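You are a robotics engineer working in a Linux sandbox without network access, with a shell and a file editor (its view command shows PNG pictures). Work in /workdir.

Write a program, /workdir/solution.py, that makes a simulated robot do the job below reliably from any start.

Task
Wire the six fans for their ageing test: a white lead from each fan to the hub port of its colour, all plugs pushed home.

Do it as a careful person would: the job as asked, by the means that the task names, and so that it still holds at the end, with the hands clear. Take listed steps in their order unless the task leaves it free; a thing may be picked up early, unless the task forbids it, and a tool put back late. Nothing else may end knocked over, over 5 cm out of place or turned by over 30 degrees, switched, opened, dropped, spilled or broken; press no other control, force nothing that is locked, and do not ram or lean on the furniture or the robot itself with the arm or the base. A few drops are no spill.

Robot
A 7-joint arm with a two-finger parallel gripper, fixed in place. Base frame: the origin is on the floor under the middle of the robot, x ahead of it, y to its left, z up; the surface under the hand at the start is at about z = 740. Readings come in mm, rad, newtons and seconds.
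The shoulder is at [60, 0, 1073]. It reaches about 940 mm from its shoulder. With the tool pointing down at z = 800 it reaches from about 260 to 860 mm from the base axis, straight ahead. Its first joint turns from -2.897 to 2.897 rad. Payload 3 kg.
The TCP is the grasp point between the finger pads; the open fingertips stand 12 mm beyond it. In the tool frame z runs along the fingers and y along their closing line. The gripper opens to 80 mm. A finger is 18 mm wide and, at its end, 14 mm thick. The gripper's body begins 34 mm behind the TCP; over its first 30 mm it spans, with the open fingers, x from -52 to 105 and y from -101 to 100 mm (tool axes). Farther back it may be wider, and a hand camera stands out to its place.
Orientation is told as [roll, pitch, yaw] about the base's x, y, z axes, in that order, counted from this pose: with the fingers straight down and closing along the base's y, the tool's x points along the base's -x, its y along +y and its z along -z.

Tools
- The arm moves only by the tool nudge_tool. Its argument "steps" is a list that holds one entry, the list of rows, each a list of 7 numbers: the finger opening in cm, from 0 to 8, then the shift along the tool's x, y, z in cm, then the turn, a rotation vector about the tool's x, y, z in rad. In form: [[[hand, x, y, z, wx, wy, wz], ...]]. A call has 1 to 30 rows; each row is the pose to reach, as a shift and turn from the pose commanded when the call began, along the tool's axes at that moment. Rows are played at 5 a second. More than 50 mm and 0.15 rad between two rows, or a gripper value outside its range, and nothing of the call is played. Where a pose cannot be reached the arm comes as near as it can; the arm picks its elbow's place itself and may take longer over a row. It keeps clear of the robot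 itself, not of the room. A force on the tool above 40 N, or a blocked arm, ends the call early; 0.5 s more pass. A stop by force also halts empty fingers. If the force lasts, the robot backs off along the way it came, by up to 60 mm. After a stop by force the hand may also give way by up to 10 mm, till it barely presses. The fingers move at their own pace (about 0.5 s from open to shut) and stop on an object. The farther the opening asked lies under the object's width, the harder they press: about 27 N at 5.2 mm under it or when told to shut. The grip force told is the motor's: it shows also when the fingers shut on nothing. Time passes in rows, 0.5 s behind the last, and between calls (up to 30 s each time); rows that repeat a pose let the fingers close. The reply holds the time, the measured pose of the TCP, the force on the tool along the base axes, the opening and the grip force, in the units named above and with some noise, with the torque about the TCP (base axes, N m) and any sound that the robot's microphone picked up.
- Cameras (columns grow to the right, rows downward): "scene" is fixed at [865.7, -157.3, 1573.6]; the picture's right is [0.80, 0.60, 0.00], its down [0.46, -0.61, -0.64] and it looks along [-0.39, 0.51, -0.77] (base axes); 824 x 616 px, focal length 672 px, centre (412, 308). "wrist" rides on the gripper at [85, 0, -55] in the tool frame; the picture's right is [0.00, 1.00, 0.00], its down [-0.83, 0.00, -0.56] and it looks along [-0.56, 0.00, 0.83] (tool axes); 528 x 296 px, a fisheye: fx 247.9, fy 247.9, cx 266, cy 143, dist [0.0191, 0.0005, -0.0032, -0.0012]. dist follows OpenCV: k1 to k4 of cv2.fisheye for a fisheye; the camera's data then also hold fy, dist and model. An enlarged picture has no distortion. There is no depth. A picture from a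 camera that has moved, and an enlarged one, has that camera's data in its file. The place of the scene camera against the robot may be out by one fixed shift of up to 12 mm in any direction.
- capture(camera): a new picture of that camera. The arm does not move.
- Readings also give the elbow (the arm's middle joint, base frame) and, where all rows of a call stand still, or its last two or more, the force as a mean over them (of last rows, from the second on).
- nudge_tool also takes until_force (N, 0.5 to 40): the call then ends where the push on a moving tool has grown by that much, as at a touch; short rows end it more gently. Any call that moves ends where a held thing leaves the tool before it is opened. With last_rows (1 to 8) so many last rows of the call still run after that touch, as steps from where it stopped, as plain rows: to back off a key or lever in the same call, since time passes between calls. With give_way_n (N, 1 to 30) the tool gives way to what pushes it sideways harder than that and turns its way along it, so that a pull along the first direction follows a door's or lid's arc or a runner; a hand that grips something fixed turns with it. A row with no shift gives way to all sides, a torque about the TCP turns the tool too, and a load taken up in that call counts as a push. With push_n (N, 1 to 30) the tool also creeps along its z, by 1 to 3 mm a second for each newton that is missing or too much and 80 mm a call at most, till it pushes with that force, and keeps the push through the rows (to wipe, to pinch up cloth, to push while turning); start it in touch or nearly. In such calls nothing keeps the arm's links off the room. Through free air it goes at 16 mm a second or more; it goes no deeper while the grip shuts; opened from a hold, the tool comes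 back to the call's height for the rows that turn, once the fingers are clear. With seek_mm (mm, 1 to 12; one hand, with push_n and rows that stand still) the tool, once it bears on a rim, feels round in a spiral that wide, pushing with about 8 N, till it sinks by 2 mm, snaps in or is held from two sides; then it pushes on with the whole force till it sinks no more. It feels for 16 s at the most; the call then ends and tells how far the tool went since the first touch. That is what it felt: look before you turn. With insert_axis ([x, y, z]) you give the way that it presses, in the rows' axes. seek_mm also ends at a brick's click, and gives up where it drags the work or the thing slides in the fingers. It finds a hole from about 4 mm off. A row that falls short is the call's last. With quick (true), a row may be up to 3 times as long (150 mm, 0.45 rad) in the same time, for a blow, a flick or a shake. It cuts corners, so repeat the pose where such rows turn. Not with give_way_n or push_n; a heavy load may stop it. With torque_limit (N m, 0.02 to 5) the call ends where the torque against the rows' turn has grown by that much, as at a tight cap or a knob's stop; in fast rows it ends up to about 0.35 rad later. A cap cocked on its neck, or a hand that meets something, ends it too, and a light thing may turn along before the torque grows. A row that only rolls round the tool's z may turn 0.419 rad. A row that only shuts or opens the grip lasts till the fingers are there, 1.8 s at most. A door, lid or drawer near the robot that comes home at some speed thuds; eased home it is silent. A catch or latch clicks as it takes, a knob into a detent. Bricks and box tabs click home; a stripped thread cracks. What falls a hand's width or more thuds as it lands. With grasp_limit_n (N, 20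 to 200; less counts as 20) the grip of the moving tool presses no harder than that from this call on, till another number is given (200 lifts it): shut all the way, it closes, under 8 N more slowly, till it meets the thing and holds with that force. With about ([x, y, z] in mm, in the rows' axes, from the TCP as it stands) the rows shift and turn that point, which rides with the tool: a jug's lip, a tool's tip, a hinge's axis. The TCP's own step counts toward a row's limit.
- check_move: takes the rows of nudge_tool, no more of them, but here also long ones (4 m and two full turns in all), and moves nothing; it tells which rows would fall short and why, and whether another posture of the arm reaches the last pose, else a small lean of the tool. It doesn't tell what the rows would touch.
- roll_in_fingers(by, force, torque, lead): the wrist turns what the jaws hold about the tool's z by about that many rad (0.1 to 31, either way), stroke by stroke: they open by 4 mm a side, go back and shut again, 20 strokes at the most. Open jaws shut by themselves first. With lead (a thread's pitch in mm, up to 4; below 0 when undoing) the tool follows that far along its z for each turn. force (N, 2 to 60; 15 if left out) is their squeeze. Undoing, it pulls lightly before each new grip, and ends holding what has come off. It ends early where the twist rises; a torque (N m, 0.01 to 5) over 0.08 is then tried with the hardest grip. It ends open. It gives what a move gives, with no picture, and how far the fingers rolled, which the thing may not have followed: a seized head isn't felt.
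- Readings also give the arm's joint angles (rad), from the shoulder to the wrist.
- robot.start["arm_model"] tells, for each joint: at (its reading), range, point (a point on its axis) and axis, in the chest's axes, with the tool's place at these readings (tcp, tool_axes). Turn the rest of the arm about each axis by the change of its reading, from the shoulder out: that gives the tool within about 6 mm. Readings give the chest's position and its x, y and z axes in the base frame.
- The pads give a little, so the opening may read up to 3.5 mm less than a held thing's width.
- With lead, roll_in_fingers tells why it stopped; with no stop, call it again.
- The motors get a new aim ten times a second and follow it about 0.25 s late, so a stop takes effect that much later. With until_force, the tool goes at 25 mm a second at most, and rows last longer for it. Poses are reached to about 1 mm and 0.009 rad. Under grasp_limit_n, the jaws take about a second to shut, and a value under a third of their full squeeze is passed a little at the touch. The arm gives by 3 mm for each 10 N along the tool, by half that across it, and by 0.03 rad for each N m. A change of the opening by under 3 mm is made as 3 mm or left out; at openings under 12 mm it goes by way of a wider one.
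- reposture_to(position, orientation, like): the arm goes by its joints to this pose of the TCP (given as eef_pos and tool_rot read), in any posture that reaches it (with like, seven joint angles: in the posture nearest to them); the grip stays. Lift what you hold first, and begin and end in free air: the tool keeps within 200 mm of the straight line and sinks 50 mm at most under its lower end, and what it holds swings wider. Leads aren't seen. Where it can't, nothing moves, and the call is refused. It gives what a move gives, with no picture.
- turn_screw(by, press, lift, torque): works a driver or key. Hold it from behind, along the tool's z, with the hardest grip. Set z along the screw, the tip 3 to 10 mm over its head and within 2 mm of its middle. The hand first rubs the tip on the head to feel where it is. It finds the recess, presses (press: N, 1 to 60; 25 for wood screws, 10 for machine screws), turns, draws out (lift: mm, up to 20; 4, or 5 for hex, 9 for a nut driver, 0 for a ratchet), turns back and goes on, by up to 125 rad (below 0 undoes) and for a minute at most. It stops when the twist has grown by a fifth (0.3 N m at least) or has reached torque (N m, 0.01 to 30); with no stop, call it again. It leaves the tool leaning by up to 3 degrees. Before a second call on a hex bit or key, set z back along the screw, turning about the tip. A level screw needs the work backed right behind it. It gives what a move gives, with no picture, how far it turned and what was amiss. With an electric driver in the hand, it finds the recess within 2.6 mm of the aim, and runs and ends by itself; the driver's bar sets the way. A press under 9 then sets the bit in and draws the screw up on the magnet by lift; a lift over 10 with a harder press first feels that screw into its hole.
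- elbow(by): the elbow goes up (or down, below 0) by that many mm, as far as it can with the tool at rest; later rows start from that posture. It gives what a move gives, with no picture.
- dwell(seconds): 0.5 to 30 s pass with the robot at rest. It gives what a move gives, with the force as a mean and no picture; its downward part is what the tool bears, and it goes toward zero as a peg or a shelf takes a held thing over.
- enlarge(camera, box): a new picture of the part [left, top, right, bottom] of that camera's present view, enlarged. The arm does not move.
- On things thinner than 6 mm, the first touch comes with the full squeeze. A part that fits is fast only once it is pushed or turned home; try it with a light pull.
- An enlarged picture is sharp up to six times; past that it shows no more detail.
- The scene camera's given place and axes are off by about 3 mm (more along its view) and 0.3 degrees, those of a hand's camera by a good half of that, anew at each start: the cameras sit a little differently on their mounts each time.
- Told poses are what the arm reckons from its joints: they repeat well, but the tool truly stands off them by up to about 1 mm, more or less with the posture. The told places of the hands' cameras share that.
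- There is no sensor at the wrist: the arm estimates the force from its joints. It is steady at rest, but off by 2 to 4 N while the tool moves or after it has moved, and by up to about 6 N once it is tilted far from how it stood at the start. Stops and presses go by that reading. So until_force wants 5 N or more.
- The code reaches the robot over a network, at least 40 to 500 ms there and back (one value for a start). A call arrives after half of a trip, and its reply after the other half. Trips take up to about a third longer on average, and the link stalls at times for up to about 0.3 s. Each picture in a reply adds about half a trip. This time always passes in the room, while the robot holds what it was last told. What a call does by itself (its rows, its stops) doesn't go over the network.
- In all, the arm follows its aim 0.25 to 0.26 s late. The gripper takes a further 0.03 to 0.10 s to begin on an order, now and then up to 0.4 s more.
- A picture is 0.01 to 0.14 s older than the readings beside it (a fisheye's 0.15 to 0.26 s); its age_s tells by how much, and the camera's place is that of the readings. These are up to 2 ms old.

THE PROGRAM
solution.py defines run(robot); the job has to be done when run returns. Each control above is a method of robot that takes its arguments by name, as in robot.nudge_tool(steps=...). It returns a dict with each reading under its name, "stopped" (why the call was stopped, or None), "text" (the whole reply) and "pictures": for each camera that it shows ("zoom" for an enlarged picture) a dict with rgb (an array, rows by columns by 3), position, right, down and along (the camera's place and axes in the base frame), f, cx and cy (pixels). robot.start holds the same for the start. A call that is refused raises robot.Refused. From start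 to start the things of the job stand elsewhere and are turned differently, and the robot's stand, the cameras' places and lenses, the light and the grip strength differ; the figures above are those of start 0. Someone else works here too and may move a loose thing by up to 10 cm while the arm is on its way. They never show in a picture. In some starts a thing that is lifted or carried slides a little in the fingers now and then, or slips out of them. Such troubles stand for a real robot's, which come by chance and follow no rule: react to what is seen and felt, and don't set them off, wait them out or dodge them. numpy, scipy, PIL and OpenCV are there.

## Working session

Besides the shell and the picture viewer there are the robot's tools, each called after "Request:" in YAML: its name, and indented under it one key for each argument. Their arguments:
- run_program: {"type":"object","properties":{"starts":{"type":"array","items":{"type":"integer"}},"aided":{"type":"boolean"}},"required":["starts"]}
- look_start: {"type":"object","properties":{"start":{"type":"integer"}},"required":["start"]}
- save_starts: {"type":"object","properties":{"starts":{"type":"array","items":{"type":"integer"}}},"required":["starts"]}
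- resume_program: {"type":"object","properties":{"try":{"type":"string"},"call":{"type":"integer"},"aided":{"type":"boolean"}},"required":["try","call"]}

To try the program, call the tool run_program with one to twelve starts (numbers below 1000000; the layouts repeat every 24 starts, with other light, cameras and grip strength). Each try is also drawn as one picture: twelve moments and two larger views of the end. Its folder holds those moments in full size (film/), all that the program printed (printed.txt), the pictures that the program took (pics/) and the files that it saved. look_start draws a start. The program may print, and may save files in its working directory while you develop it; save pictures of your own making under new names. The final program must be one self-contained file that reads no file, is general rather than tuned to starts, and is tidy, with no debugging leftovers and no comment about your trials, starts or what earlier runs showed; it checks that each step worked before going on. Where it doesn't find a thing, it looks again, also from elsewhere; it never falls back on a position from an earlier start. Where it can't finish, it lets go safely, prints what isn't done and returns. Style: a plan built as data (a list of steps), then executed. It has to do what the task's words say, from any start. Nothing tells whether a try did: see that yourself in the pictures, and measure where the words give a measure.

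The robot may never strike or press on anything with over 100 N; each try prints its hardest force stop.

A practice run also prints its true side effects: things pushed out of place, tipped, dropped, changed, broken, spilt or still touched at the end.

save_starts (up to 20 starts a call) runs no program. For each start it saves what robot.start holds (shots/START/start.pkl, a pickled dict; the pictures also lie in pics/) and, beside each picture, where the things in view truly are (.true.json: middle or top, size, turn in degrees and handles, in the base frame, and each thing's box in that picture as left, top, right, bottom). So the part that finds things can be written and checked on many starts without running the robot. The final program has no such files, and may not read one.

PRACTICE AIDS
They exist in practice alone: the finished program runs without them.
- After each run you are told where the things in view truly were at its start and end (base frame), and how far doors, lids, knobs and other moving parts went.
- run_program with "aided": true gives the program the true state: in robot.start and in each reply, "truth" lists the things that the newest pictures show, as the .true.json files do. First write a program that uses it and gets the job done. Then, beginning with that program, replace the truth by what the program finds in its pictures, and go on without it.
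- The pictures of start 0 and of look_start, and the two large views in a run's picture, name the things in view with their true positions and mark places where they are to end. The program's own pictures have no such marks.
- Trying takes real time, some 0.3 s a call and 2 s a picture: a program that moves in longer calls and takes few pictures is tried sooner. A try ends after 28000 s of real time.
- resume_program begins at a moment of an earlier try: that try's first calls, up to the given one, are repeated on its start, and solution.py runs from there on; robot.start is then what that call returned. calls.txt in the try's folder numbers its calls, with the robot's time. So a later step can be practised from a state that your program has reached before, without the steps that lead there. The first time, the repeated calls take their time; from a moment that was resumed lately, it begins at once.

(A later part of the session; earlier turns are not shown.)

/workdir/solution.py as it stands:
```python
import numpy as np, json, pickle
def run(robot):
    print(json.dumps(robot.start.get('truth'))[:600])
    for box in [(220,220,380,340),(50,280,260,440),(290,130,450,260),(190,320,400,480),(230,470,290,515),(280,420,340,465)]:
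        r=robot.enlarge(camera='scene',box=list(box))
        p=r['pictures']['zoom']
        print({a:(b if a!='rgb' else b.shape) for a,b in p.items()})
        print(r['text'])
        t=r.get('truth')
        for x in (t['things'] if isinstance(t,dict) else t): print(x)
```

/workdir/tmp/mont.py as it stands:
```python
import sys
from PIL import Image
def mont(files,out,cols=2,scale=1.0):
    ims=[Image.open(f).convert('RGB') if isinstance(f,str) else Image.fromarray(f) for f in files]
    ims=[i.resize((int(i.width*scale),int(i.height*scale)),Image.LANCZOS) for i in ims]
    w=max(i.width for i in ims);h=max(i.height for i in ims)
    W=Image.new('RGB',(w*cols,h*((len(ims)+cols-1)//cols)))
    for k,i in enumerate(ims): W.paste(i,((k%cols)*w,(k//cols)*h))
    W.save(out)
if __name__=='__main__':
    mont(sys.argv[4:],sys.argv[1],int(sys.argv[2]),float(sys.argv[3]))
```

View /workdir/tmp/a.png

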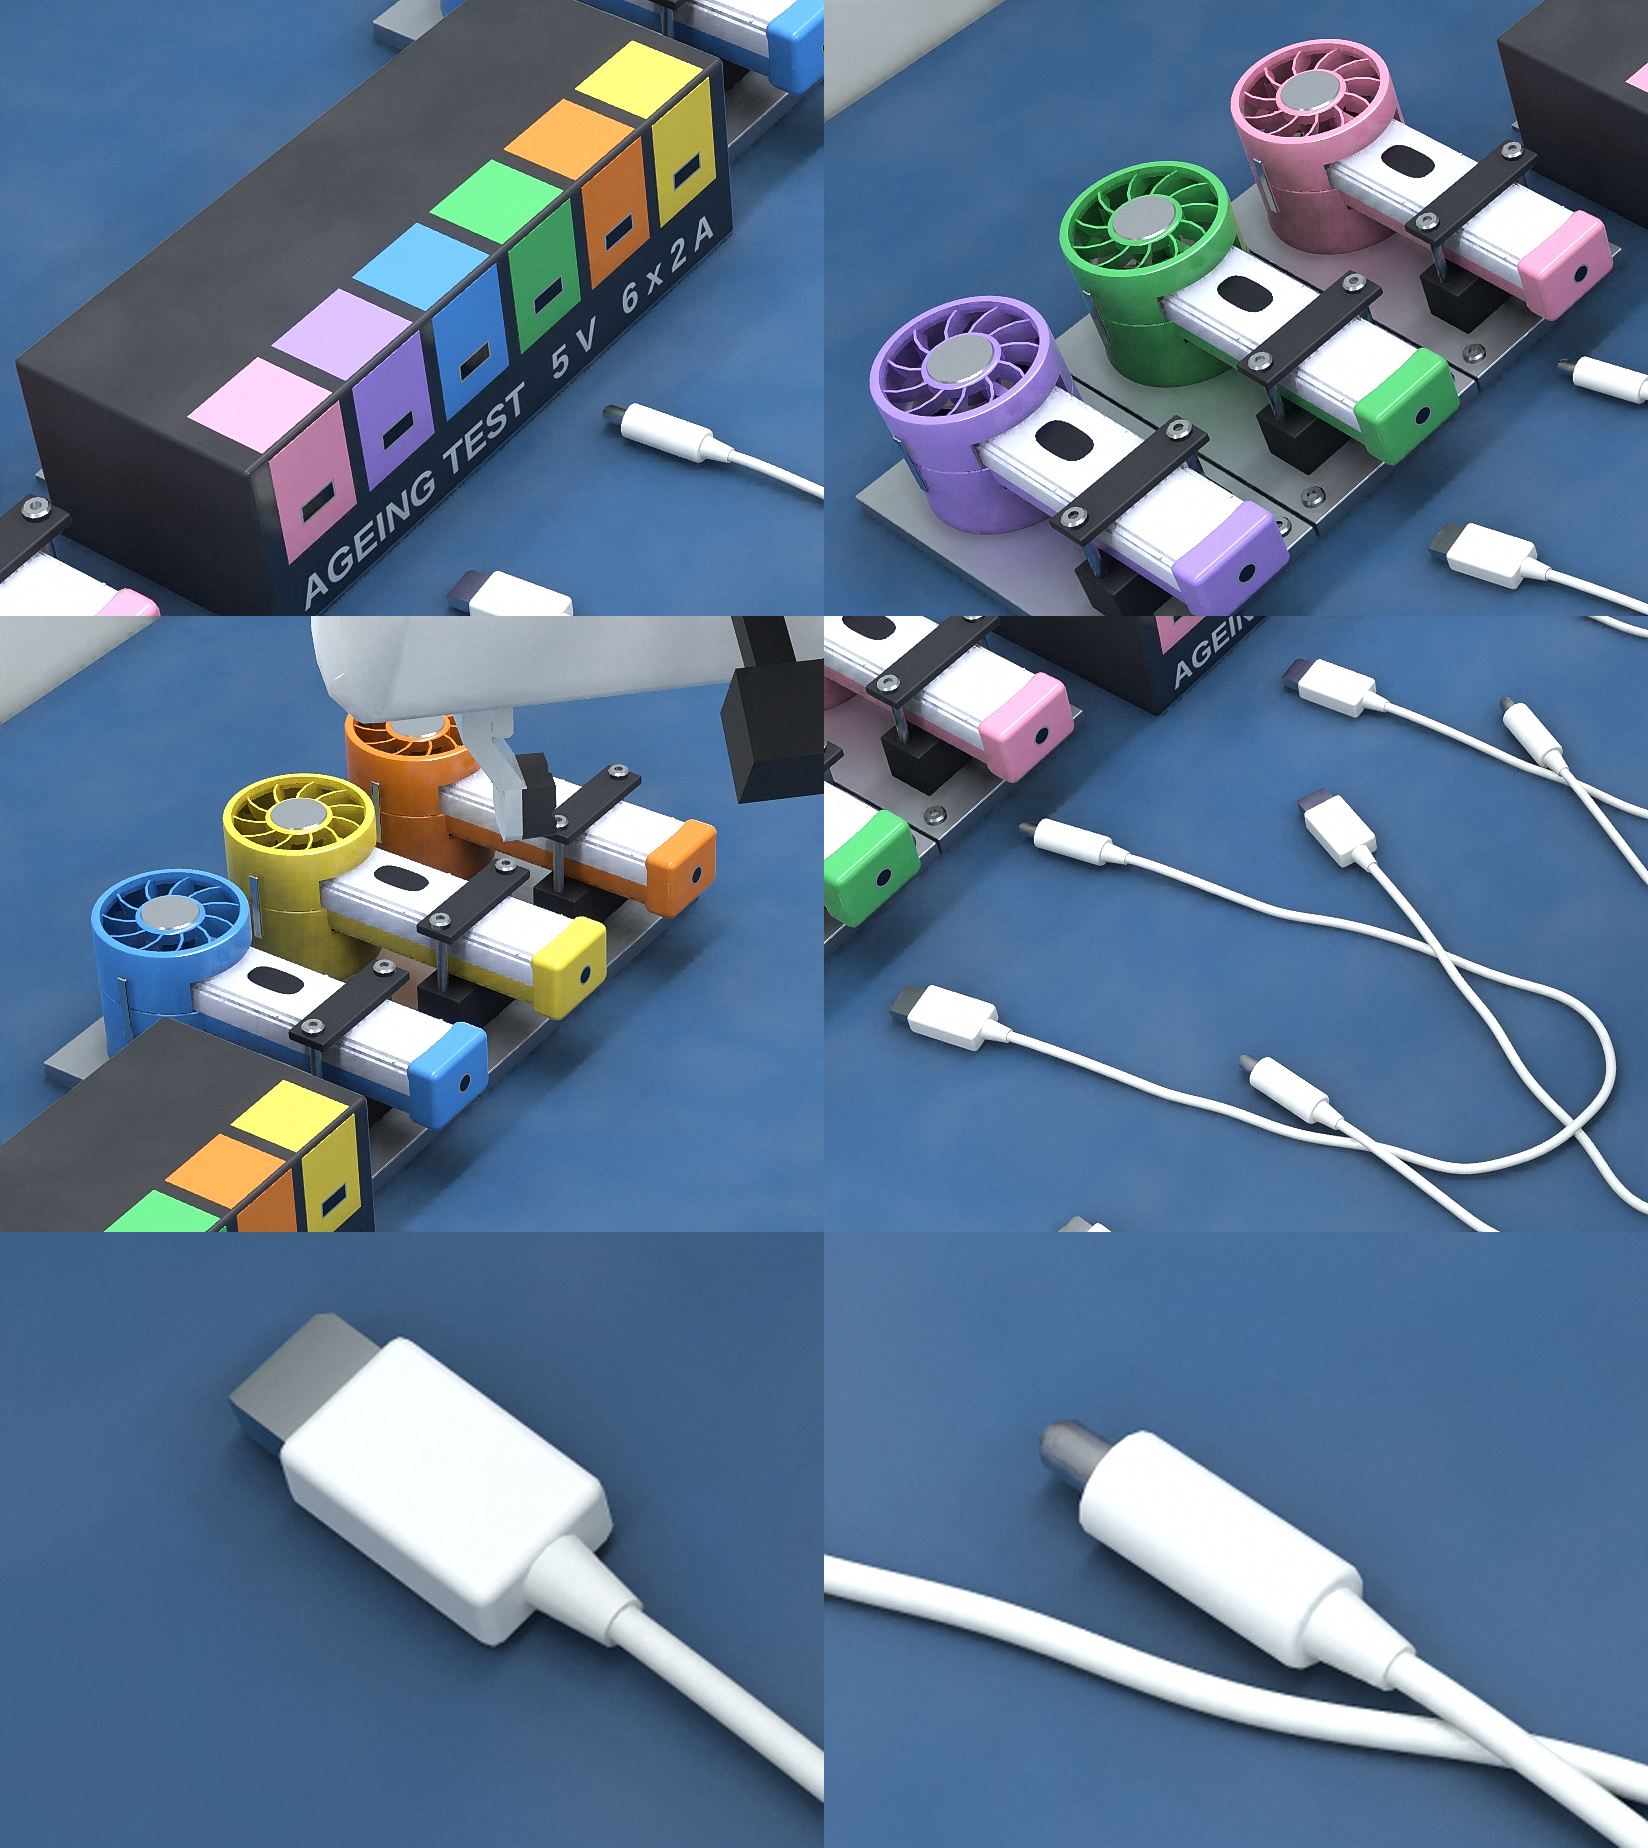

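```bash
cd /workdir; cat > tmp/base.py <<'EOF'
import numpy as np, json, pickle, cv2, time
from scipy.spatial.transform import Rotation as Rot
DOWN=np.diag([-1.,1.,-1.])
def axes(yaw,pitch=0.,roll=0.):
    return Rot.from_euler('xyz',[roll,pitch,yaw]).as_matrix()@DOWN
def ray(p,uv):
    uv=np.asarray(uv,float)
    x=(uv[...,0]-p['cx'])/p['f'];y=(uv[...,1]-p['cy'])/p['f']
    return x[...,None]*np.array(p['right'])+y[...,None]*np.array(p['down'])+np.array(p['along'])
def at_z(p,uv,z):
    d=ray(p,uv);o=np.array(p['position']);return o+d*((z-o[2])/d[...,2])[...,None]
class Arm:
    def __init__(s,robot):
        s.robot=robot;s.take(robot.start);s.hand=min(80,robot.start['gripper_width']) if robot.start['grasp_force']<1 else 0
    def take(s,r):
        s.r=r;s.p=np.array(r['eef_pos']);a=r['tool_rot'];s.R=axes(a[2],a[1],a[0]);return r
    def go(s,p=None,R=None,hand=None,step=40,hold=0,**kw):
        p=s.p if p is None else np.array(p,float);R=s.R if R is None else R
        if hand is not None:s.hand=hand
        d=s.R.T@(p-s.p);w=Rot.from_matrix(s.R.T@R).as_rotvec()
        n=int(min(30-hold,max(1,np.ceil(np.linalg.norm(d)/step),np.ceil(np.linalg.norm(w)/.14))))
        rows=[[s.hand/10,*(d*k/n/10),*(w*k/n)] for k in list(range(1,n+1))+[n]*hold]
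        t=time.time()
        r=s.take(s.robot.nudge_tool(steps=[[[float(x) for x in r] for r in rows]],**kw))
        print('go',np.round(p,1),'err',np.round(s.p-p,1),np.round(Rot.from_matrix(s.R@R.T).as_rotvec(),3),'F',r['ft_force'],'w',r['gripper_width'],r['grasp_force'],r['stopped'],'t',r['time_s'],'real %.1f'%(time.time()-t),list(r.get('pictures',{})))
        return r
EOF
python3 - <<'EOF'
import sys; sys.path.insert(0,'/workdir/tmp')
from base import *
p=json.load(open('/workdir/runs/003_start4/pics/001_zoom.json'))
print(at_z(p,[733,230],740))
p4=json.load(open('/workdir/runs/003_start4/pics/004_zoom.json'))
print(at_z(p4,[1157-824,714-616],740))
for z in (795,800,805): print(z,at_z(p,[[722,63],[247,472],[16,362]],z))
EOF
```

```text
[637.5583375  307.79101224 740.        ]
[478.87093291 467.85004767 740.        ]
795 [[656.5817348  305.59083155 795.        ]
 [495.33902741 468.81887214 795.        ]
 [557.05946111 532.86779628 795.        ]]
800 [[650.05727483 306.36210146 800.        ]
 [489.96383833 468.42672052 800.        ]
 [551.24435448 532.01913059 800.        ]]
805 [[643.53281485 307.13337137 805.        ]
 [484.58864926 468.0345689  805.        ]
 [545.42924784 531.17046491 805.        ]]
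```

```bash
cd /workdir; cat tmp/base.py > solution.py; cat >> solution.py <<'EOF'
def run(robot):
    A=Arm(robot)
    yaw=np.radians(44.7);o=np.array([558.2,387.8,740]);v=np.array([np.cos(yaw),np.sin(yaw),0]);u=np.array([-v[1],v[0],0]);Z=np.array([0,0,1.])
    def zoom(box):
        t=time.time()
        r=robot.enlarge(camera='wrist',box=list(box));p=r['pictures']['zoom']
        print(box,{a:(b if a!='rgb' else b.shape) for a,b in p.items()},r['text'],time.time()-t)
    r=A.go(o-120*v+220*Z,axes(yaw));print(r['text']);print(r.keys())
    zoom((0,0,528,296));zoom((132,74,396,222));zoom((0,0,200,200))
    A.go(o-60*v+110*Z,axes(yaw))
    A.go(o-60*v+110*Z,axes(yaw))
    zoom((132,74,396,222))
    A.go(o-45*v+48*Z,axes(yaw),hand=16)
    A.go(o-45*v+48*Z,axes(yaw),hand=16)
    robot.capture(camera='wrist')
    zoom((196,196,336,296))
    A.go(o-44*v+48*Z,axes(yaw),hand=16)
    A.go(o-44*v+48*Z+.5*u,axes(yaw),hand=16)
    A.go(o-44*v+48*Z+.5*u,axes(yaw),hand=16)
    A.go(o-44*v+48*Z+150*u,axes(yaw),hand=16)
    zoom((196,196,336,296))
    try: zoom((196,220,336,330))
    except Exception as e: print(e)
EOF
```

```text
(no output)
```

Request:
run_program:
  starts: [4]
  aided: true

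```text
start 4: the program ran to its end; ended at 14 s after 17 calls; force stops 0; side effects: none; picture: runs/004_start4/film.png
truly, at the start (base frame, mm): test lead middle [170.0, 378.0, 742.0]; flat plug middle [246.0, 499.0, 744.0], turned -49.0 degrees; round plug middle [301.0, 436.0, 745.0], turned -49.0 degrees; test lead middle [320.0, 410.0, 743.0]; flat plug middle [356.0, 548.0, 744.0], turned -32.0 degrees; round plug middle [428.0, 503.0, 745.0], turned -32.0 degrees; test lead middle [304.0, 313.0, 743.0]; flat plug middle [414.0, 404.0, 745.0], turned -66.0 degrees; round plug middle [447.0, 325.0, 745.0], turned -69.0 degrees; test lead middle [435.0, 265.0, 742.0]; flat plug middle [487.0, 398.0, 744.0], turned -38.0 degrees; round plug middle [553.0, 345.0, 745.0], turned -39.0 degrees; test lead middle [402.0, 133.0, 743.0]; flat plug middle [500.0, 233.0, 745.0], turned -60.0 degrees; round plug middle [545.0, 161.0, 745.0], turned -64.0 degrees; test lead middle [589.0, -38.0, 742.0]
truly, at the end (base frame, mm): test lead middle [170.0, 378.0, 742.0]; flat plug middle [246.0, 499.0, 744.0], turned -49.0 degrees; round plug middle [301.0, 436.0, 745.0], turned -49.0 degrees; test lead middle [320.0, 410.0, 743.0]; flat plug middle [356.0, 548.0, 744.0], turned -32.0 degrees; round plug middle [428.0, 503.0, 745.0], turned -32.0 degrees; test lead middle [304.0, 313.0, 743.0]; flat plug middle [414.0, 404.0, 745.0], turned -66.0 degrees; round plug middle [447.0, 325.0, 745.0], turned -69.0 degrees; test lead middle [435.0, 265.0, 742.0]; flat plug middle [487.0, 398.0, 744.0], turned -38.0 degrees; round plug middle [553.0, 345.0, 745.0], turned -39.0 degrees; test lead middle [402.0, 133.0, 743.0]; flat plug middle [500.0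, 233.0, 745.0], turned -60.0 degrees; round plug middle [545.0, 161.0, 745.0], turned -64.0 degrees; test lead middle [589.0, -38.0, 742.0]
4, -0.827 ]), 'f': 434.4, 'cx': 268.8, 'cy': 253.2, 'age_s': 0.178, 'rgb': (528, 528, 3)} 1.75 times; it has an f, cx and cy of its own 0.8714673519134521
(0, 0, 200, 200) {'position': array([ 412.6,  242.8, 1014.7]), 'right': array([-0.7027,  0.7115, -0.003 ]), 'down': array([0.5872, 0.5823, 0.5622]), 'along': array([ 0.4017,  0.3933, -0.827 ]), 'f': 208.2, 'cx': 446.1, 'cy': 446.1, 'age_s': 0.188, 'rgb': (528, 528, 3)} 0.84 times; it has an f, cx and cy of its own 0.8405470848083496
go [515.6 345.6 850. ] err [0.5 0.  0. ] [ 0.001  0.001 -0.003] F [-0.6, -0.7, -0.1] w 80.0 0.0 None t 4.3 real 0.6 []
go [515.6 345.6 850. ] err [ 0.1  0.3 -0.2] [ 0.003 -0.    -0.002] F [-1.1, -0.7, -0.4] w 80.0 0.0 None t 5.2 real 0.3 []
(132, 74, 396, 222) {'position': array([455.7, 285.9, 904.7]), 'right': array([-0.7025,  0.7116,  0.0016]), 'down': array([0.5889, 0.5801, 0.5627]), 'along': array([ 0.3995,  0.3962, -0.8267]), 'f': 434.4, 'cx': 268.8, 'cy': 253.2, 'age_s': 0.199, 'rgb': (528, 528, 3)} 1.75 times; it has an f, cx and cy of its own 1.0179712772369385
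go [526.2 356.1 788. ] err [-0.5 -0.3  0.1] [-0.006  0.001  0.007] F [0.3, -1.6, -1.0] w 15.7 0.1 None t 7.1 real 0.7 []
go [526.2 356.1 788. ] err [-0.2  0.6  0.2] [ 0.003 -0.    -0.001] F [0.0, -1.2, -1.4] w 15.7 0.0 None t 8.1 real 0.4 []
(196, 196, 336, 296) {'position': array([465.7, 296.8, 843.1]), 'right': array([-0.7029,  0.7113,  0.0014]), 'down': array([0.5884, 0.5805, 0.563 ]), 'along': array([ 0.3996,  0.3965, -0.8265]), 'f': 796.4, 'cx': 263.8, 'cy': -111.2, 'age_s': 0.174, 'rgb': (528, 528, 3)} 3.21 times; it has an f, cx and cy of its own 0.7996501922607422
go [526.9 356.9 788. ] err [-0.  -0.5  0.3] [ 0.003 -0.    -0.001] F [-0.2, -1.3, -1.3] w 15.7 0.0 None t 9.6 real 0.4 []
go [526.6 357.2 788. ] err [0.5 0.4 0.4] [ 0.003 -0.    -0.001] F [0.1, -1.2, -1.6] w 15.7 0.0 None t 10.5 real 0.4 []
go [526.6 357.2 788. ] err [ 0.1 -0.5 -0.9] [-0.006  0.001 -0.002] F [0.0, -0.8, -0.9] w 15.7 0.1 None t 11.4 real 0.6 []
go [421.4 463.5 788. ] err [-0.9 -0.5 -0.3] [-0.001 -0.005  0.003] F [1.2, -1.0, -1.6] w 15.7 0.1 None t 12.9 real 0.6 []
(196, 196, 336, 296) {'position': array([360.8, 402.9, 842.6]), 'right': array([-0.7072,  0.707 , -0.0008]), 'down': array([0.5836, 0.5843, 0.5639]), 'along': array([ 0.3992,  0.3984, -0.8258]), 'f': 796.4, 'cx': 263.8, 'cy': -111.2, 'age_s': 0.182, 'rgb': (528, 528, 3)} 3.21 times; it has an f, cx and cy of its own 0.869924783706665
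330 is not a number from 0 to 296
```

```bash
cd /workdir; head -c 1500 runs/004_start4/printed.txt; ls runs/004_start4/pics; python3 tmp/mont.py tmp/a.png 3 1 $(ls runs/004_start4/pics/*.png | tail -n +3)
```

```text
go [472.9 303.4 960. ] err [-0.4 -0.4 -0.3] [-0.002 -0.002  0.002] F [0.7, -1.4, -0.8] w 80.0 0.1 None t 1.9 real 0.6 []
time_s: 1.9
eef_pos: [472.5, 303.0, 959.7]
tool_rot: [-0.003, 0.0, 0.782]
ft_force: [0.7, -1.4, -0.8]
ft_torque: [0.12, -0.04, -0.02]
gripper_width: 80.0
grasp_force: 0.1
joint angles: [0.548, 0.045, 0.087, 2.325, -0.01, 0.77, -0.14]
elbow: [138.9, 56.0, 1385.0]
joints allow a turn about the tool's z of: [2.094, -3.491]
chest position: [0.1, 0.1, 1073.0]
chest axes: [[1.0, 0.0, 0.0], [0.0, 1.0, 0.0], [0.0, 0.0, 1.0]]
dict_keys(['stopped', 'text', 'time_s', 'eef_pos', 'tool_rot', 'ft_force', 'ft_torque', 'gripper_width', 'grasp_force', 'joint angles', 'elbow', "joints allow a turn about the tool's z of", 'chest position', 'chest axes', 'truth', 'pictures'])
(0, 0, 528, 296) {'position': array([ 412.7,  243. , 1014.7]), 'right': array([-0.7039,  0.7103, -0.0033]), 'down': array([0.5863, 0.5836, 0.5619]), 'along': array([ 0.401 ,  0.3936, -0.8272]), 'f': 123.1, 'cx': 263.8, 'cy': 263.8, 'age_s': 0.182, 'rgb': (528, 528, 3)} 0.50 times; it has an f, cx and cy of its own 1.0276122093200684
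(132, 74, 396, 222) {'position': array([ 412.7,  242.8, 1014.7]), 'right': array([-0.7029,  0.7113, -0.003 ]), 'down': array([0.5871, 0.5825, 0.5622]), 'along': array([ 0.4016,  0.3934, -0.827 ]), 'f': 434.4, 'cx': 268.8, 'cy': 253.2, 'age_s': 0.178, 'rgb': (528, 528, 3)} 1.75 times; it has an f, cx and cy of its own 0.8714673519134521
(0, 0, 200, 200) {'position': array([ 412000_scene.json
000_scene.png
000_wrist.json
000_wrist.png
002_zoom.json
002_zoom.png
003_zoom.json
003_zoom.png
004_zoom.json
004_zoom.png
008_zoom.json
008_zoom.png
011_wrist.json
011_wrist.png
012_zoom.json
012_zoom.png
018_zoom.json
018_zoom.png
```

View /workdir/tmp/a.png

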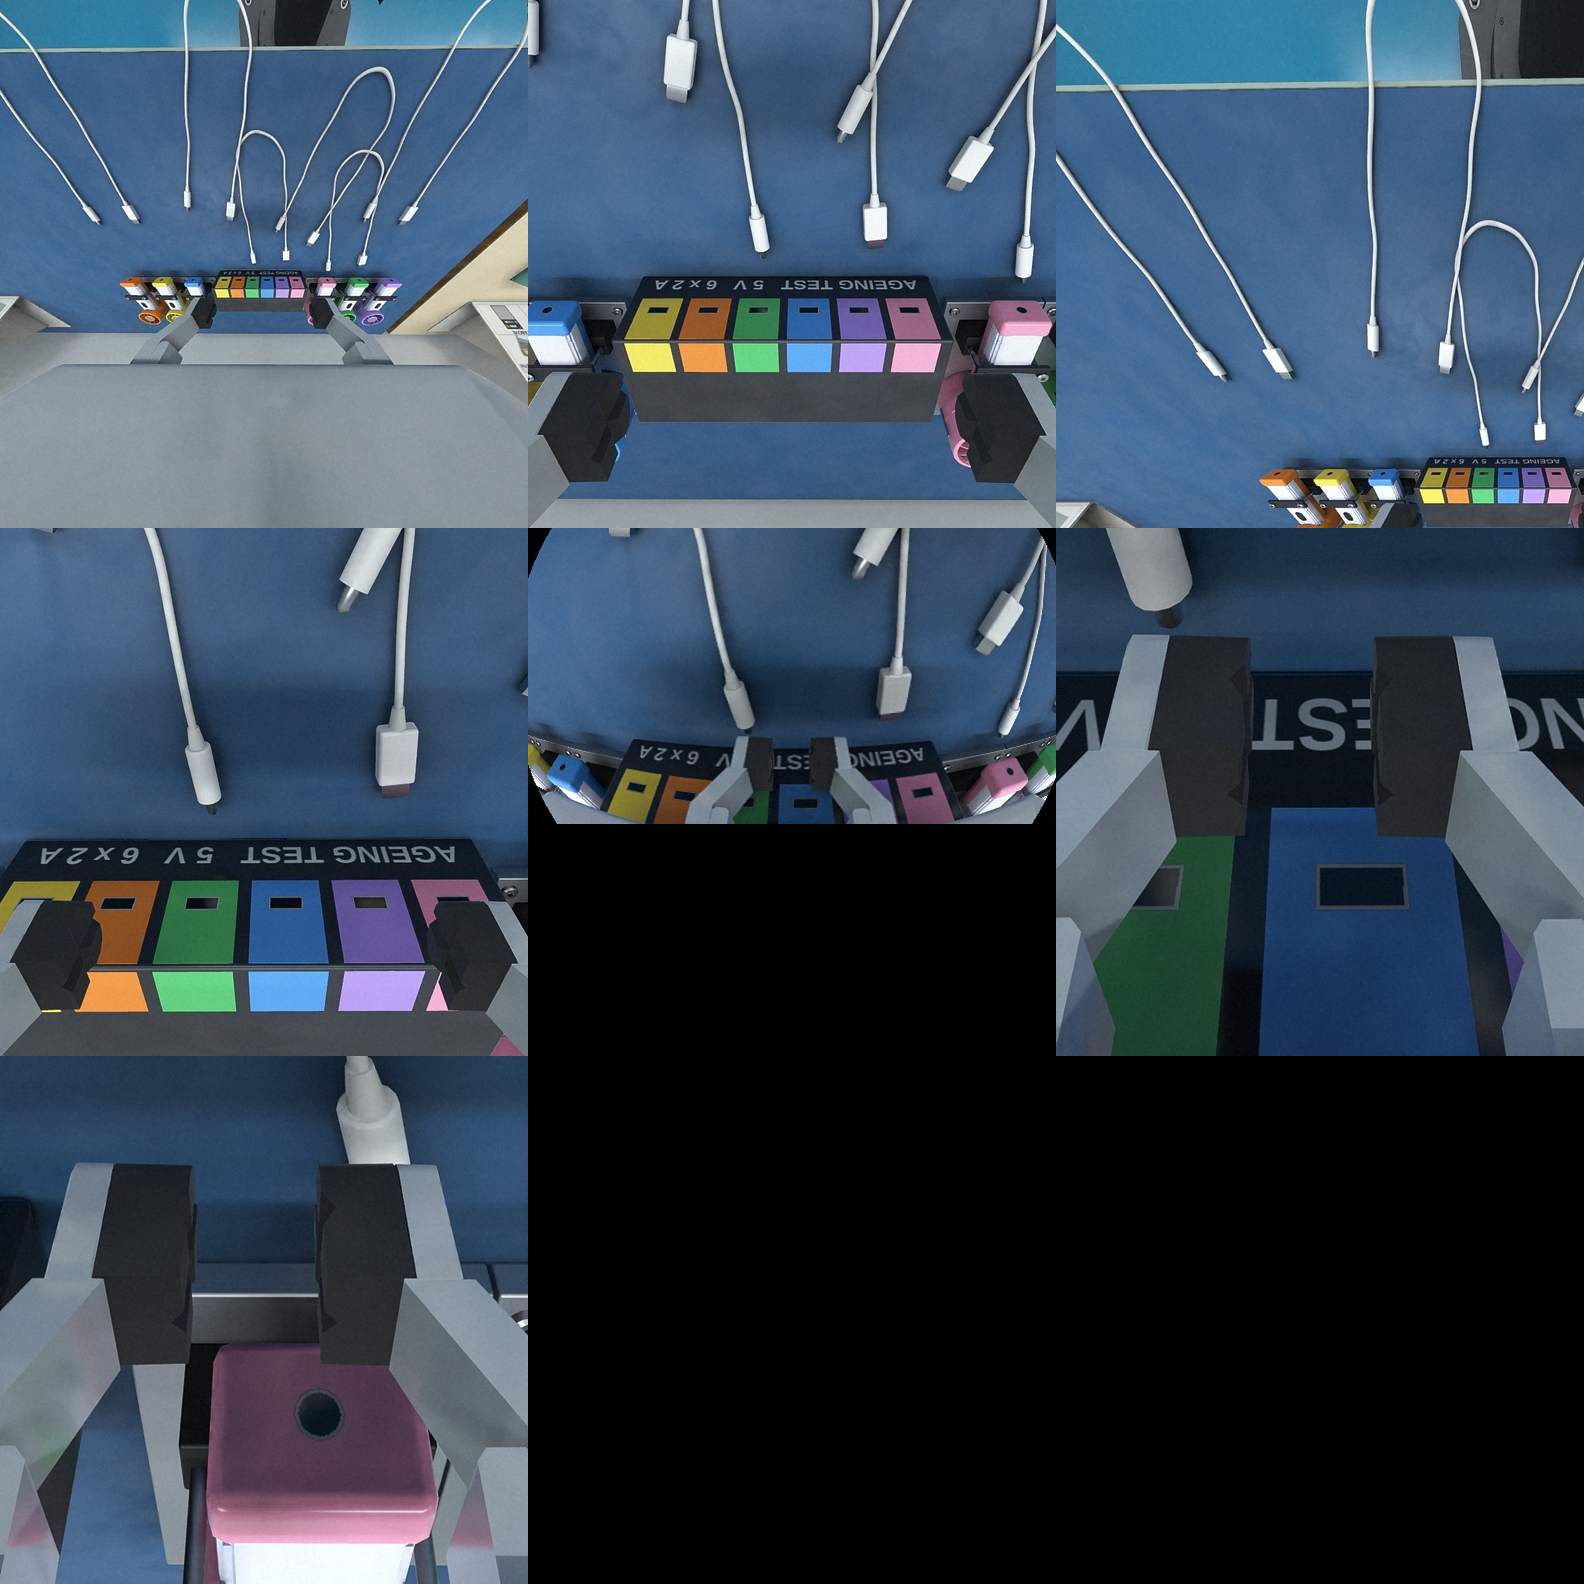

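```bash
cd /workdir; cat > tmp/tri.py <<'EOF'
import sys; sys.path.insert(0,'/workdir/tmp')
from base import *
def tri(obs):
    A=np.zeros((3,3));b=np.zeros(3)
    for p,uv in obs:
        d=ray(p,uv);d/=np.linalg.norm(d);M=np.eye(3)-np.outer(d,d);A+=M;b+=M@np.array(p['position'])
    return np.linalg.solve(A,b)
EOF
python3 - <<'EOF'
import sys; sys.path.insert(0,'/workdir/tmp')
from tri import *
L=lambda n:json.load(open(f'/workdir/runs/004_start4/pics/{n:03d}_zoom.json'))
yaw=np.radians(44.7);o=np.array([558.2,387.8,740]);v=np.array([np.cos(yaw),np.sin(yaw),0]);u=np.array([-v[1],v[0],0]);M=np.array([v,u,[0,0,1]])
print(M@(tri([(L(8),(285.5,375)),(L(12),(306,358.5)),(L(3),(280,310))])-o))
def onface(p,uv,v0=0):
    d=M@ray(p,uv);c=M@(np.array(p['position'])-o);return (c+d*(v0-c[0])/d[0]).round(1)
for uv in [(117,375),(201,375),(285.5,375),(370,374),(250,352),(320,352),(249,435),(330,435),(250,311)]: print(uv,onface(L(8),uv))
for uv in [(260,336),(350,336),(260,381),(353,381),(264,340),(347,340),(264,377),(349,377)]: print(uv,onface(L(12),uv))
for i in range(24):
    t=json.load(open(f'/workdir/shots/{i}/pics/000_scene.true.json'))['things']
    P=[x for x in t if 'plug' in x['name']]
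    print(i,min(x['foot_top_z'][0] for x in P),[x['tilt'] for x in P if abs(x['tilt']-90)>1],[x['foot_top_z'][1]-740 for x in P if x['foot_top_z'][1]>751.5],[round(float(np.linalg.norm(np.subtract(P[k]['centre'],P[k+1]['centre'])))) for k in range(0,len(P)-1,2)],[P[k]['yaw']-P[k+1]['yaw'] for k in range(0,len(P)-1,2)], 'maxr',round(max(np.hypot(c[0]-60,c[1]) for x in t for c in x.get('corners',[x['centre']]))))
EOF
```

```text
[ 2.6047263   6.76611317 40.82319589]
(117, 375) [  0.  -63.9  42.8]
(201, 375) [  0.  -28.7  42.9]
(285.5, 375) [ 0.   6.7 43. ]
(370, 374) [ 0.  42.2 42.6]
(250, 352) [ 0.  -8.6 30.1]
(320, 352) [ 0.  22.4 30.2]
(249, 435) [-0.  -7.6 70.6]
(330, 435) [ 0.  22.  70.7]
(250, 311) [ 0.  -9.6  3.1]
(260, 336) [ 0.  -0.2 38.6]
(350, 336) [ 0.  14.1 38.6]
(260, 381) [ 0.  -0.2 45.3]
(353, 381) [ 0.  13.9 45.3]
(264, 340) [ 0.   0.4 39.2]
(347, 340) [ 0.  13.5 39.3]
(264, 377) [ 0.   0.4 44.7]
(349, 377) [ 0.  13.4 44.7]
0 740.0 [] [] [84, 84, 104, 92, 83] [0.0, 0.0, 6.0, -19.0, 2.0] maxr 745
1 739.0 [] [] [84, 85, 85, 83, 84] [0.0, 0.0, 0.0, 2.0, 8.0] maxr 721
2 740.0 [] [12.0] [85, 83, 84, 83, 84] [0.0, 0.0, 0.0, 0.0, 1.0] maxr 735
3 740.0 [88] [] [84, 83, 84, 84, 83] [-3.0, 4.0, 0.0, 0.0, 0.0] maxr 761
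4 740.0 [88] [] [84, 85, 86, 85, 85] [0.0, 0.0, 3.0, 1.0, 4.0] maxr 635
5 740.0 [88] [] [84, 92, 88, 84, 85] [0.0, -1.0, -6.0, 0.0, 0.0] maxr 724
6 740.0 [] [] [84, 84, 85, 84, 84] [0.0, 0.0, 0.0, 0.0, 1.0] maxr 734
7 740.0 [] [] [84, 84, 84, 84, 84] [0.0, 0.0, 0.0, 0.0, 0.0] maxr 609
8 740.0 [] [] [84, 85, 84, 84, 85] [1.0, 0.0, 0.0, 0.0, 0.0] maxr 637
9 739.0 [] [12.0] [84, 83, 98, 84, 85] [0.0, 3.0, 5.0, 0.0, 0.0] maxr 856
10 740.0 [88] [12.0] [84, 84, 84, 85, 84] [0.0, -1.0, 1.0, 5.0, 1.0] maxr 765
11 739.0 [] [12.0] [84, 83, 84, 85, 86] [0.0, 5.0, 0.0, -1.0, -11.0] maxr 683
12 740.0 [] [] [84, 83, 83, 83, 85] [0.0, 0.0, 5.0, -5.0, 0.0] maxr 801
13 740.0 [] [] [84, 84, 84, 82, 84] [0.0, 0.0, 0.0, 8.0, 7.0] maxr 755
14 740.0 [] [] [85, 84, 84, 84, 84] [0.0, 0.0, 0.0, 0.0, 0.0] maxr 747
15 740.0 [] [] [85, 84, 83, 85, 84] [0.0, 0.0, 0.0, 0.0, 0.0] maxr 682
16 740.0 [] [] [83, 84, 85, 82, 84] [0.0, 0.0, 1.0, 8.0, 0.0] maxr 753
17 740.0 [] [] [84, 81, 84, 85, 84] [3.0, 4.0, 0.0, 0.0, 0.0] maxr 683
18 740.0 [88] [] [84, 84, 84, 84, 83] [0.0, 0.0, 0.0, -1.0, 0.0] maxr 741
19 740.0 [] [] [85, 84, 85, 84, 84] [0.0, 0.0, 0.0, 0.0, 0.0] maxr 781
20 739.0 [] [12.0] [84, 84, 83, 84, 84] [0.0, 0.0, 9.0, 0.0, 0.0] maxr 692
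21 740.0 [] [12.0] [84, 86, 84, 84, 85] [0.0, 2.0, 0.0, 0.0, 0.0] maxr 809
22 740.0 [] [] [82, 85, 84, 83, 84] [-1.0, 0.0, 0.0, 0.0, 0.0] maxr 763
23 740.0 [] [] [84, 84, 84, 84, 84] [0.0, 0.0, 0.0, 0.0, 0.0] maxr 729
```

```bash
cd /workdir; cat > tmp/coarse.py <<'EOF'
import sys; sys.path.insert(0,'/workdir/tmp')
from tri import *
def flatten(p,origin,ex,ey,size):
    K=np.array([[p['f'],0,p['cx']],[0,p['f'],p['cy']],[0,0,1.]])@np.array([p['right'],p['down'],p['along']])
    H=K@np.column_stack([ex,ey,np.array(origin)-p['position']])
    return cv2.warpPerspective(p['rgb'],H,size,flags=cv2.INTER_LINEAR|cv2.WARP_INVERSE_MAP)
def find_hub(p):
    s=2.5;org=np.array([-300,-1000,810.])
    im=flatten(p,org,[s,0,0],[0,s,0],(560,800)).max(2).astype(np.float32)
    g=np.arange(-50,51)*s;X,Y=np.meshgrid(g,g);res=[]
    for a in np.radians(np.arange(-110,111,2)):
        v=X*np.cos(a)+Y*np.sin(a)+40;u=-X*np.sin(a)+Y*np.cos(a)
        top=(v>3)&(v<80)&(abs(u)<112)
        row=top&(v<31)
        patch=row&(abs(u%36-18)<15)&(abs(u)<108)
        gap=row&~patch;back=top&(v>37)
        T=(patch/patch.sum()-.5*gap/gap.sum()-.5*back/back.sum()).astype(np.float32)
        L=np.log(im+25)
        a1=cv2.matchTemplate(L,(patch/patch.sum()-gap/gap.sum()).astype(np.float32),cv2.TM_CCORR)
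        a2=cv2.matchTemplate(L,(patch/patch.sum()-back/back.sum()).astype(np.float32),cv2.TM_CCORR)
        r=np.minimum(a1,a2)
        _,m,_,loc=cv2.minMaxLoc(r)
        res.append((m,a,org[:2]+(np.array(loc)+50)*s-40*np.array([np.cos(a),np.sin(a)])))
    res.sort(key=lambda x:-x[0])
    sec=[r for r in res if np.linalg.norm(r[2]-res[0][2])>120]
    return res[0],sec[0][0]
if __name__=='__main__':
    p=json.load(open('/workdir/runs/003_start4/pics/001_zoom.json'))
    yaw=np.radians(44.7);o=np.array([558.2,387.8,740]);v=np.array([np.cos(yaw),np.sin(yaw),0]);u=np.array([-v[1],v[0],0]);M=np.array([v,u,[0,0,1]])
    print(((at_z(p,[[722,63],[247,472],[16,362],[188,416],[258,358],[337,392],[268,450],[575,90],[632,40],[707,69],[652,117]],810)-o)@M.T).round(1))
    out={}
    for i in range(24):
        s=pickle.load(open(f'/workdir/shots/{i}/start.pkl','rb'))
        t=time.time()
        (m,a,c),sec=find_hub(s['pictures']['scene'])
        v=np.array([np.cos(a),np.sin(a)]);u=np.array([-v[1],v[0]]);sh=np.array([60,0])-c
        out[i]=(c,a)
        P=np.array([x['centre'][:2] for x in json.load(open(f'/workdir/shots/{i}/pics/000_scene.true.json'))['things'] if 'plug' in x['name']])-c
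        Q=np.array([q[:2] for x in json.load(open(f'/workdir/shots/{i}/pics/000_scene.true.json'))['things'] for q in x.get('corners',[])])-c
        print(i,round(m,2),round(sec,2),round(np.degrees(a)),c.round(),'shoulder',round(sh@v),round(sh@u),'fan reach',[round(np.linalg.norm(c-20*v+k*u-[60,0])) for k in (310,-310)],'plugs v',(P@v).min().round(),(P@v).max().round(),'u',(Q@u).min().round(),(Q@u).max().round(),round(time.time()-t,1))
    pickle.dump(out,open('/workdir/tmp/rigs.pkl','wb'))
EOF
python3 tmp/coarse.py
```

```text
[[  -0.2 -112.2   70. ]
 [   0.   112.3   70. ]
 [  87.   114.4   70. ]
 [  29.6  104.2   70. ]
 [  29.5   74.7   70. ]
 [   0.7   73.2   70. ]
 [   1.1  102.3   70. ]
 [  30.4  -75.5   70. ]
 [  31.2 -106.2   70. ]
 [   2.  -107.1   70. ]
 [   1.8  -77.9   70. ]]
0 0.68 0.41 44 [634. 442.] shoulder -720 80 fan reach [737, 801] plugs v -198.0 -10.0 u -298.0 381.0 1.5
1 0.72 0.49 -44 [ 564. -537.] shoulder -736 37 fan reach [766, 795] plugs v -136.0 -26.0 u -390.0 381.0 1.7
2 0.79 0.41 0 [ 615. -128.] shoulder -555 128 fan reach [565, 691] plugs v -151.0 11.0 u -416.0 498.0 1.6
3 0.51 0.37 -44 [ 526. -557.] shoulder -722 77 fan reach [740, 802] plugs v -115.0 -9.0 u -509.0 401.0 1.6
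4 0.69 0.39 46 [560. 386.] shoulder -625 91 fan reach [643, 726] plugs v -172.0 -7.0 u -356.0 309.0 1.7
5 0.61 0.38 46 [672. 414.] shoulder -723 153 fan reach [720, 842] plugs v -141.0 -44.0 u -335.0 285.0 1.8
6 0.53 0.36 44 [571. 387.] shoulder -637 77 fan reach [659, 728] plugs v -201.0 -48.0 u -395.0 286.0 1.7
7 0.59 0.4 44 [464. 407.] shoulder -573 -12 fan reach [640, 628] plugs v -141.0 -30.0 u -369.0 388.0 1.8
8 0.77 0.38 46 [495. 454.] shoulder -628 -2 fan reach [684, 682] plugs v -153.0 -17.0 u -356.0 370.0 1.8
9 0.67 0.37 46 [580. 529.] shoulder -741 7 fan reach [783, 788] plugs v -137.0 -18.0 u -535.0 458.0 1.7
10 0.87 0.44 46 [612. 481.] shoulder -730 63 fan reach [752, 802] plugs v -140.0 -15.0 u -247.0 428.0 1.6
11 0.52 0.43 44 [596. 420.] shoulder -677 71 fan reach [700, 760] plugs v -203.0 -32.0 u -307.0 406.0 1.7
12 0.54 0.5 46 [562. 519.] shoulder -722 1 fan reach [767, 768] plugs v -172.0 -5.0 u -287.0 386.0 1.7
13 0.6 0.42 46 [492. 591.] shoulder -726 -100 fan reach [816, 736] plugs v -165.0 -11.0 u -423.0 373.0 1.7
14 0.82 0.38 -46 [ 345. -529.] shoulder -578 162 fan reach [577, 731] plugs v -161.0 13.0 u -486.0 406.0 1.5
15 0.59 0.41 46 [527. 486.] shoulder -674 -2 fan reach [725, 723] plugs v -192.0 -17.0 u -327.0 363.0 1.1
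16 0.65 0.42 2 [720. -24.] shoulder -659 47 fan reach [691, 732] plugs v -168.0 3.0 u -317.0 518.0 1.4
17 0.6 0.47 46 [542. 341.] shoulder -580 110 fan reach [595, 700] plugs v -128.0 -37.0 u -401.0 394.0 1.7
18 0.49 0.41 -2 [ 715. -124.] shoulder -659 101 fan reach [672, 760] plugs v -139.0 -32.0 u -410.0 399.0 1.8
19 0.66 0.4 46 [602. 491.] shoulder -730 49 fan reach [757, 796] plugs v -131.0 -28.0 u -364.0 399.0 1.3
20 0.55 0.43 -2 [ 670. -131.] shoulder -614 110 fan reach [627, 728] plugs v -165.0 -24.0 u -423.0 351.0 1.3
21 0.49 0.39 -2 [ 673. -139.] shoulder -617 117 fan reach [627, 734] plugs v -142.0 7.0 u -472.0 393.0 1.4
22 0.53 0.37 46 [575. 379.] shoulder -630 107 fan reach [643, 739] plugs v -143.0 -25.0 u -479.0 311.0 1.5
23 0.52 0.39 46 [525. 554.] shoulder -721 -50 fan reach [788, 748] plugs v -152.0 0.0 u -285.0 431.0 1.7
```

```bash
cd /workdir; python3 - <<'EOF'
import sys; sys.path.insert(0,'/workdir/tmp')
from tri import *
p=json.load(open('/workdir/runs/003_start4/pics/005_zoom.json'))
a=np.radians(41);M=np.array([[np.cos(a),np.sin(a),0],[-np.sin(a),np.cos(a),0]])
ref=at_z(p,[341,155],749)
for n,uv,z in [('front top',(341,155),749),('rear top',(545,308),749),('tipL',(230,165),746.2),('tipR',(322,82),746.2),('boot end',(627,390),746),('sideL',(385,292),749),('sideR',(500,172),749)]:
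    print(n,(M@(at_z(p,uv,z)-ref)).round(1))
p=json.load(open('/workdir/runs/003_start4/pics/002_zoom.json'));q=json.load(open('/workdir/runs/003_start4/pics/003_zoom.json'))
yaw=np.radians(44.7);o=np.array([558.2,387.8,740]);v=np.array([np.cos(yaw),np.sin(yaw),0]);u=np.array([-v[1],v[0],0]);M=np.array([v,u,[0,0,1]])
for z in (775,781):
  print(((at_z(p,[[1581-824,274],[1423-824,415],[1247-824,572]],z)-o)@M.T).round(1),((at_z(q,[[465,1082-616],[585,974-616],[695,877-616]],z)-o)@M.T).round(1))
L=lambda n:json.load(open(f'/workdir/runs/004_start4/pics/{n:03d}_zoom.json'))
print(M@(tri([(L(18),(320,1414-1056)),(L(3),(1022-528,311))])-o))
EOF
cat tmp/base.py > solution.py; cat >> solution.py <<'EOF'
def run(robot):
    A=Arm(robot)
    yaw=np.radians(44.7);o=np.array([558.2,387.8,740]);v=np.array([np.cos(yaw),np.sin(yaw),0]);u=np.array([-v[1],v[0],0]);Z=np.array([0,0,1.])
    def zoom(box,cam='wrist'):
        return robot.enlarge(camera=cam,box=list(box))
    T=robot.start['truth']
    t=T[10];a=np.radians(t['yaw']+90);d=np.array([np.cos(a),np.sin(a),0]);c=np.array(t['centre'])-8*d;c[2]=753.5
    A.go(c+60*Z,axes(a),hand=30)
    zoom((196,120,336,260))
    A.go(c+12*Z,axes(a))
    A.go(c,axes(a),step=10)
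    zoom((222,208,310,296))
    print(A.go(c,axes(a),hand=0,hold=3)['text'])
    zoom((222,208,310,296))
    A.go(c+45*Z,axes(a),step=20)
    port=o+2.6*v+42.8*u+41*Z
    R=axes(np.radians(45))
    A.go(port-40*v+9*Z,R,step=20)
    A.go(port-30*v+9*Z,R,step=20)
    zoom((222,208,310,296));zoom((240,270,340,345),'scene')
    print(A.go(port-12*v+9*Z,R,step=1.5,until_force=8)['text'])
    zoom((222,208,310,296));zoom((240,270,340,345),'scene')
    r=A.take(robot.nudge_tool(steps=[[[0,0,0,0,0,0,0]]*10],push_n=25,seek_mm=3,insert_axis=[-1,0,0]));print(r['text']);print(np.array([v,u,Z])@(A.p-port))
    zoom((222,208,310,296));zoom((240,270,340,345),'scene')
    A.go(hand=24,hold=3)
    A.go(A.p+50*Z)
    print(np.array([v,u,Z])@(A.p-port))
    for x in zoom((196,120,336,260))['truth']:print(x)
    zoom((240,270,340,345),'scene')
EOF
```

```text
front top [0. 0.]
rear top [-26.2   0. ]
tipL [9.  5.9]
tipR [ 8.7 -5.3]
boot end [-36.4   0.5]
sideL [-13.5   7.5]
sideR [-12.9  -7.4]
[[  2.1 166.8  35. ]
 [  1.8 247.2  35. ]
 [  1.6 327.9  35. ]] [[   4.9 -176.9   35. ]
 [   5.6 -257.4   35. ]
 [   5.5 -336.2   35. ]]
[[ -2.6 170.3  41. ]
 [ -2.8 250.1  41. ]
 [ -3.1 330.1  41. ]] [[ 2.000e-01 -1.705e+02  4.100e+01]
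 [ 9.000e-01 -2.504e+02  4.100e+01]
 [ 8.000e-01 -3.284e+02  4.100e+01]]
[  3.56521071 159.38640159  40.20400918]
```

Request:
run_program:
  starts: [4]
  aided: true

```text
start 4: the program ran to its end; ended at 22 s after 22 calls; force stops 0; side effects: none; picture: runs/005_start4/film.png
truly, at the start (base frame, mm): test lead middle [170.0, 378.0, 742.0]; flat plug middle [246.0, 499.0, 744.0], turned -49.0 degrees; round plug middle [301.0, 436.0, 745.0], turned -49.0 degrees; test lead middle [320.0, 410.0, 743.0]; flat plug middle [356.0, 548.0, 744.0], turned -32.0 degrees; round plug middle [428.0, 503.0, 745.0], turned -32.0 degrees; test lead middle [304.0, 313.0, 743.0]; flat plug middle [414.0, 404.0, 745.0], turned -66.0 degrees; round plug middle [447.0, 325.0, 745.0], turned -69.0 degrees; test lead middle [435.0, 265.0, 742.0]; flat plug middle [487.0, 398.0, 744.0], turned -38.0 degrees; round plug middle [553.0, 345.0, 745.0], turned -39.0 degrees; test lead middle [402.0, 133.0, 743.0]; flat plug middle [500.0, 233.0, 745.0], turned -60.0 degrees; round plug middle [545.0, 161.0, 745.0], turned -64.0 degrees; test lead middle [589.0, -38.0, 742.0]
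truly, at the end (base frame, mm): test lead middle [170.0, 378.0, 742.0]; flat plug middle [246.0, 499.0, 744.0], turned -49.0 degrees; round plug middle [301.0, 436.0, 745.0], turned -49.0 degrees; test lead middle [320.0, 410.0, 743.0]; flat plug middle [356.0, 548.0, 744.0], turned -32.0 degrees; round plug middle [428.0, 503.0, 745.0], turned -32.0 degrees; test lead middle [306.0, 311.0, 743.0]; flat plug middle [414.0, 404.0, 745.0], turned -66.0 degrees; round plug middle [448.0, 323.0, 746.0], turned -61.0 degrees; test lead middle [449.0, 281.0, 749.0]; flat plug middle [523.0, 416.0, 782.0], turned -45.0 degrees; round plug middle [553.0, 345.0, 746.0], turned -39.0 degrees; test lead middle [402.0, 134.0, 743.0]; flat plug middle [500.0, 234.0, 745.0], turned -63.0 degrees; round plug middle [545.0, 161.0, 745.0], turned -64.0 degrees; test lead middle [589.0, -38.0, 742.0]
1.7 real 0.5 []
[-15.27889952   1.823374    59.1       ]
{'name': 'test lead', 'centre': [170.0, 378.0, 742.0], 'corners': [[226.0, 482.0, 744.0], [91.0, 346.0, 741.0], [127.0, 302.0, 741.0], [281.0, 418.0, 745.0]], 'top_z': 746.0}
{'name': 'flat plug', 'centre': [246.0, 499.0, 744.0], 'size': [16.0, 9.0, 36.0], 'yaw': -49.0, 'tilt': 90, 'foot_top_z': [740.0, 749.0]}
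{'name': 'round plug', 'centre': [301.0, 436.0, 745.0], 'size': [11.0, 11.0, 36.0], 'yaw': -49.0, 'tilt': 90, 'foot_top_z': [740.0, 751.0]}
{'name': 'test lead', 'centre': [320.0, 410.0, 743.0], 'corners': [[414.0, 481.0, 745.0], [342.0, 526.0, 744.0], [255.0, 356.0, 745.0], [302.0, 324.0, 743.0]], 'top_z': 746.0}
{'name': 'flat plug', 'centre': [356.0, 548.0, 744.0], 'size': [16.0, 9.0, 36.0], 'yaw': -32.0, 'tilt': 90, 'foot_top_z': [740.0, 749.0]}
{'name': 'round plug', 'centre': [428.0, 503.0, 745.0], 'size': [11.0, 11.0, 36.0], 'yaw': -32.0, 'tilt': 90, 'foot_top_z': [740.0, 751.0]}
{'name': 'test lead', 'centre': [306.0, 311.0, 743.0], 'corners': [[391.0, 393.0, 746.0], [220.0, 308.0, 742.0], [241.0, 255.0, 742.0], [426.0, 310.0, 749.0]], 'top_z': 749.0}
{'name': 'flat plug', 'centre': [414.0, 404.0, 745.0], 'size': [16.0, 9.0, 36.0], 'yaw': -66.0, 'tilt': 88, 'foot_top_z': [740.0, 750.0]}
{'name': 'round plug', 'centre': [448.0, 323.0, 746.0], 'size': [11.0, 11.0, 36.0], 'yaw': -61.0, 'tilt': 85, 'foot_top_z': [738.0, 754.0]}
{'name': 'test lead', 'centre': [449.0, 281.0, 749.0], 'corners': [[536.0, 324.0, 745.0], [505.0, 397.0, 783.0], [382.0, 227.0, 742.0], [418.0, 196.0, 742.0]], 'top_z': 783.0}
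{'name': 'flat plug', 'centre': [523.0, 416.0, 782.0], 'size': [16.0, 9.0, 36.0], 'yaw': -45.0, 'tilt': 89, 'foot_top_z': [777.0, 787.0]}
{'name': 'round plug', 'centre': [553.0, 345.0, 746.0], 'size': [11.0, 11.0, 36.0], 'yaw': -39.0, 'tilt': 90, 'foot_top_z': [740.0, 751.0]}
{'name': 'test lead', 'centre': [402.0, 134.0, 743.0], 'corners': [[477.0, 222.0, 745.0], [317.0, 117.0, 740.0], [341.0, 69.0, 739.0], [521.0, 150.0, 745.0]], 'top_z': 746.0}
{'name': 'flat plug', 'centre': [500.0, 234.0, 745.0], 'size': [16.0, 9.0, 36.0], 'yaw': -63.0, 'tilt': 89, 'foot_top_z': [740.0, 750.0]}
{'name': 'round plug', 'centre': [545.0, 161.0, 745.0], 'size': [11.0, 11.0, 36.0], 'yaw': -64.0, 'tilt': 90, 'foot_top_z': [740.0, 751.0]}
{'name': 'test lead', 'centre': [589.0, -38.0, 742.0], 'corners': [[695.0, 14.0, 745.0], [634.0, 71.0, 744.0], [514.0, -78.0, 741.0], [554.0, -118.0, 741.0]], 'top_z': 746.0}
```

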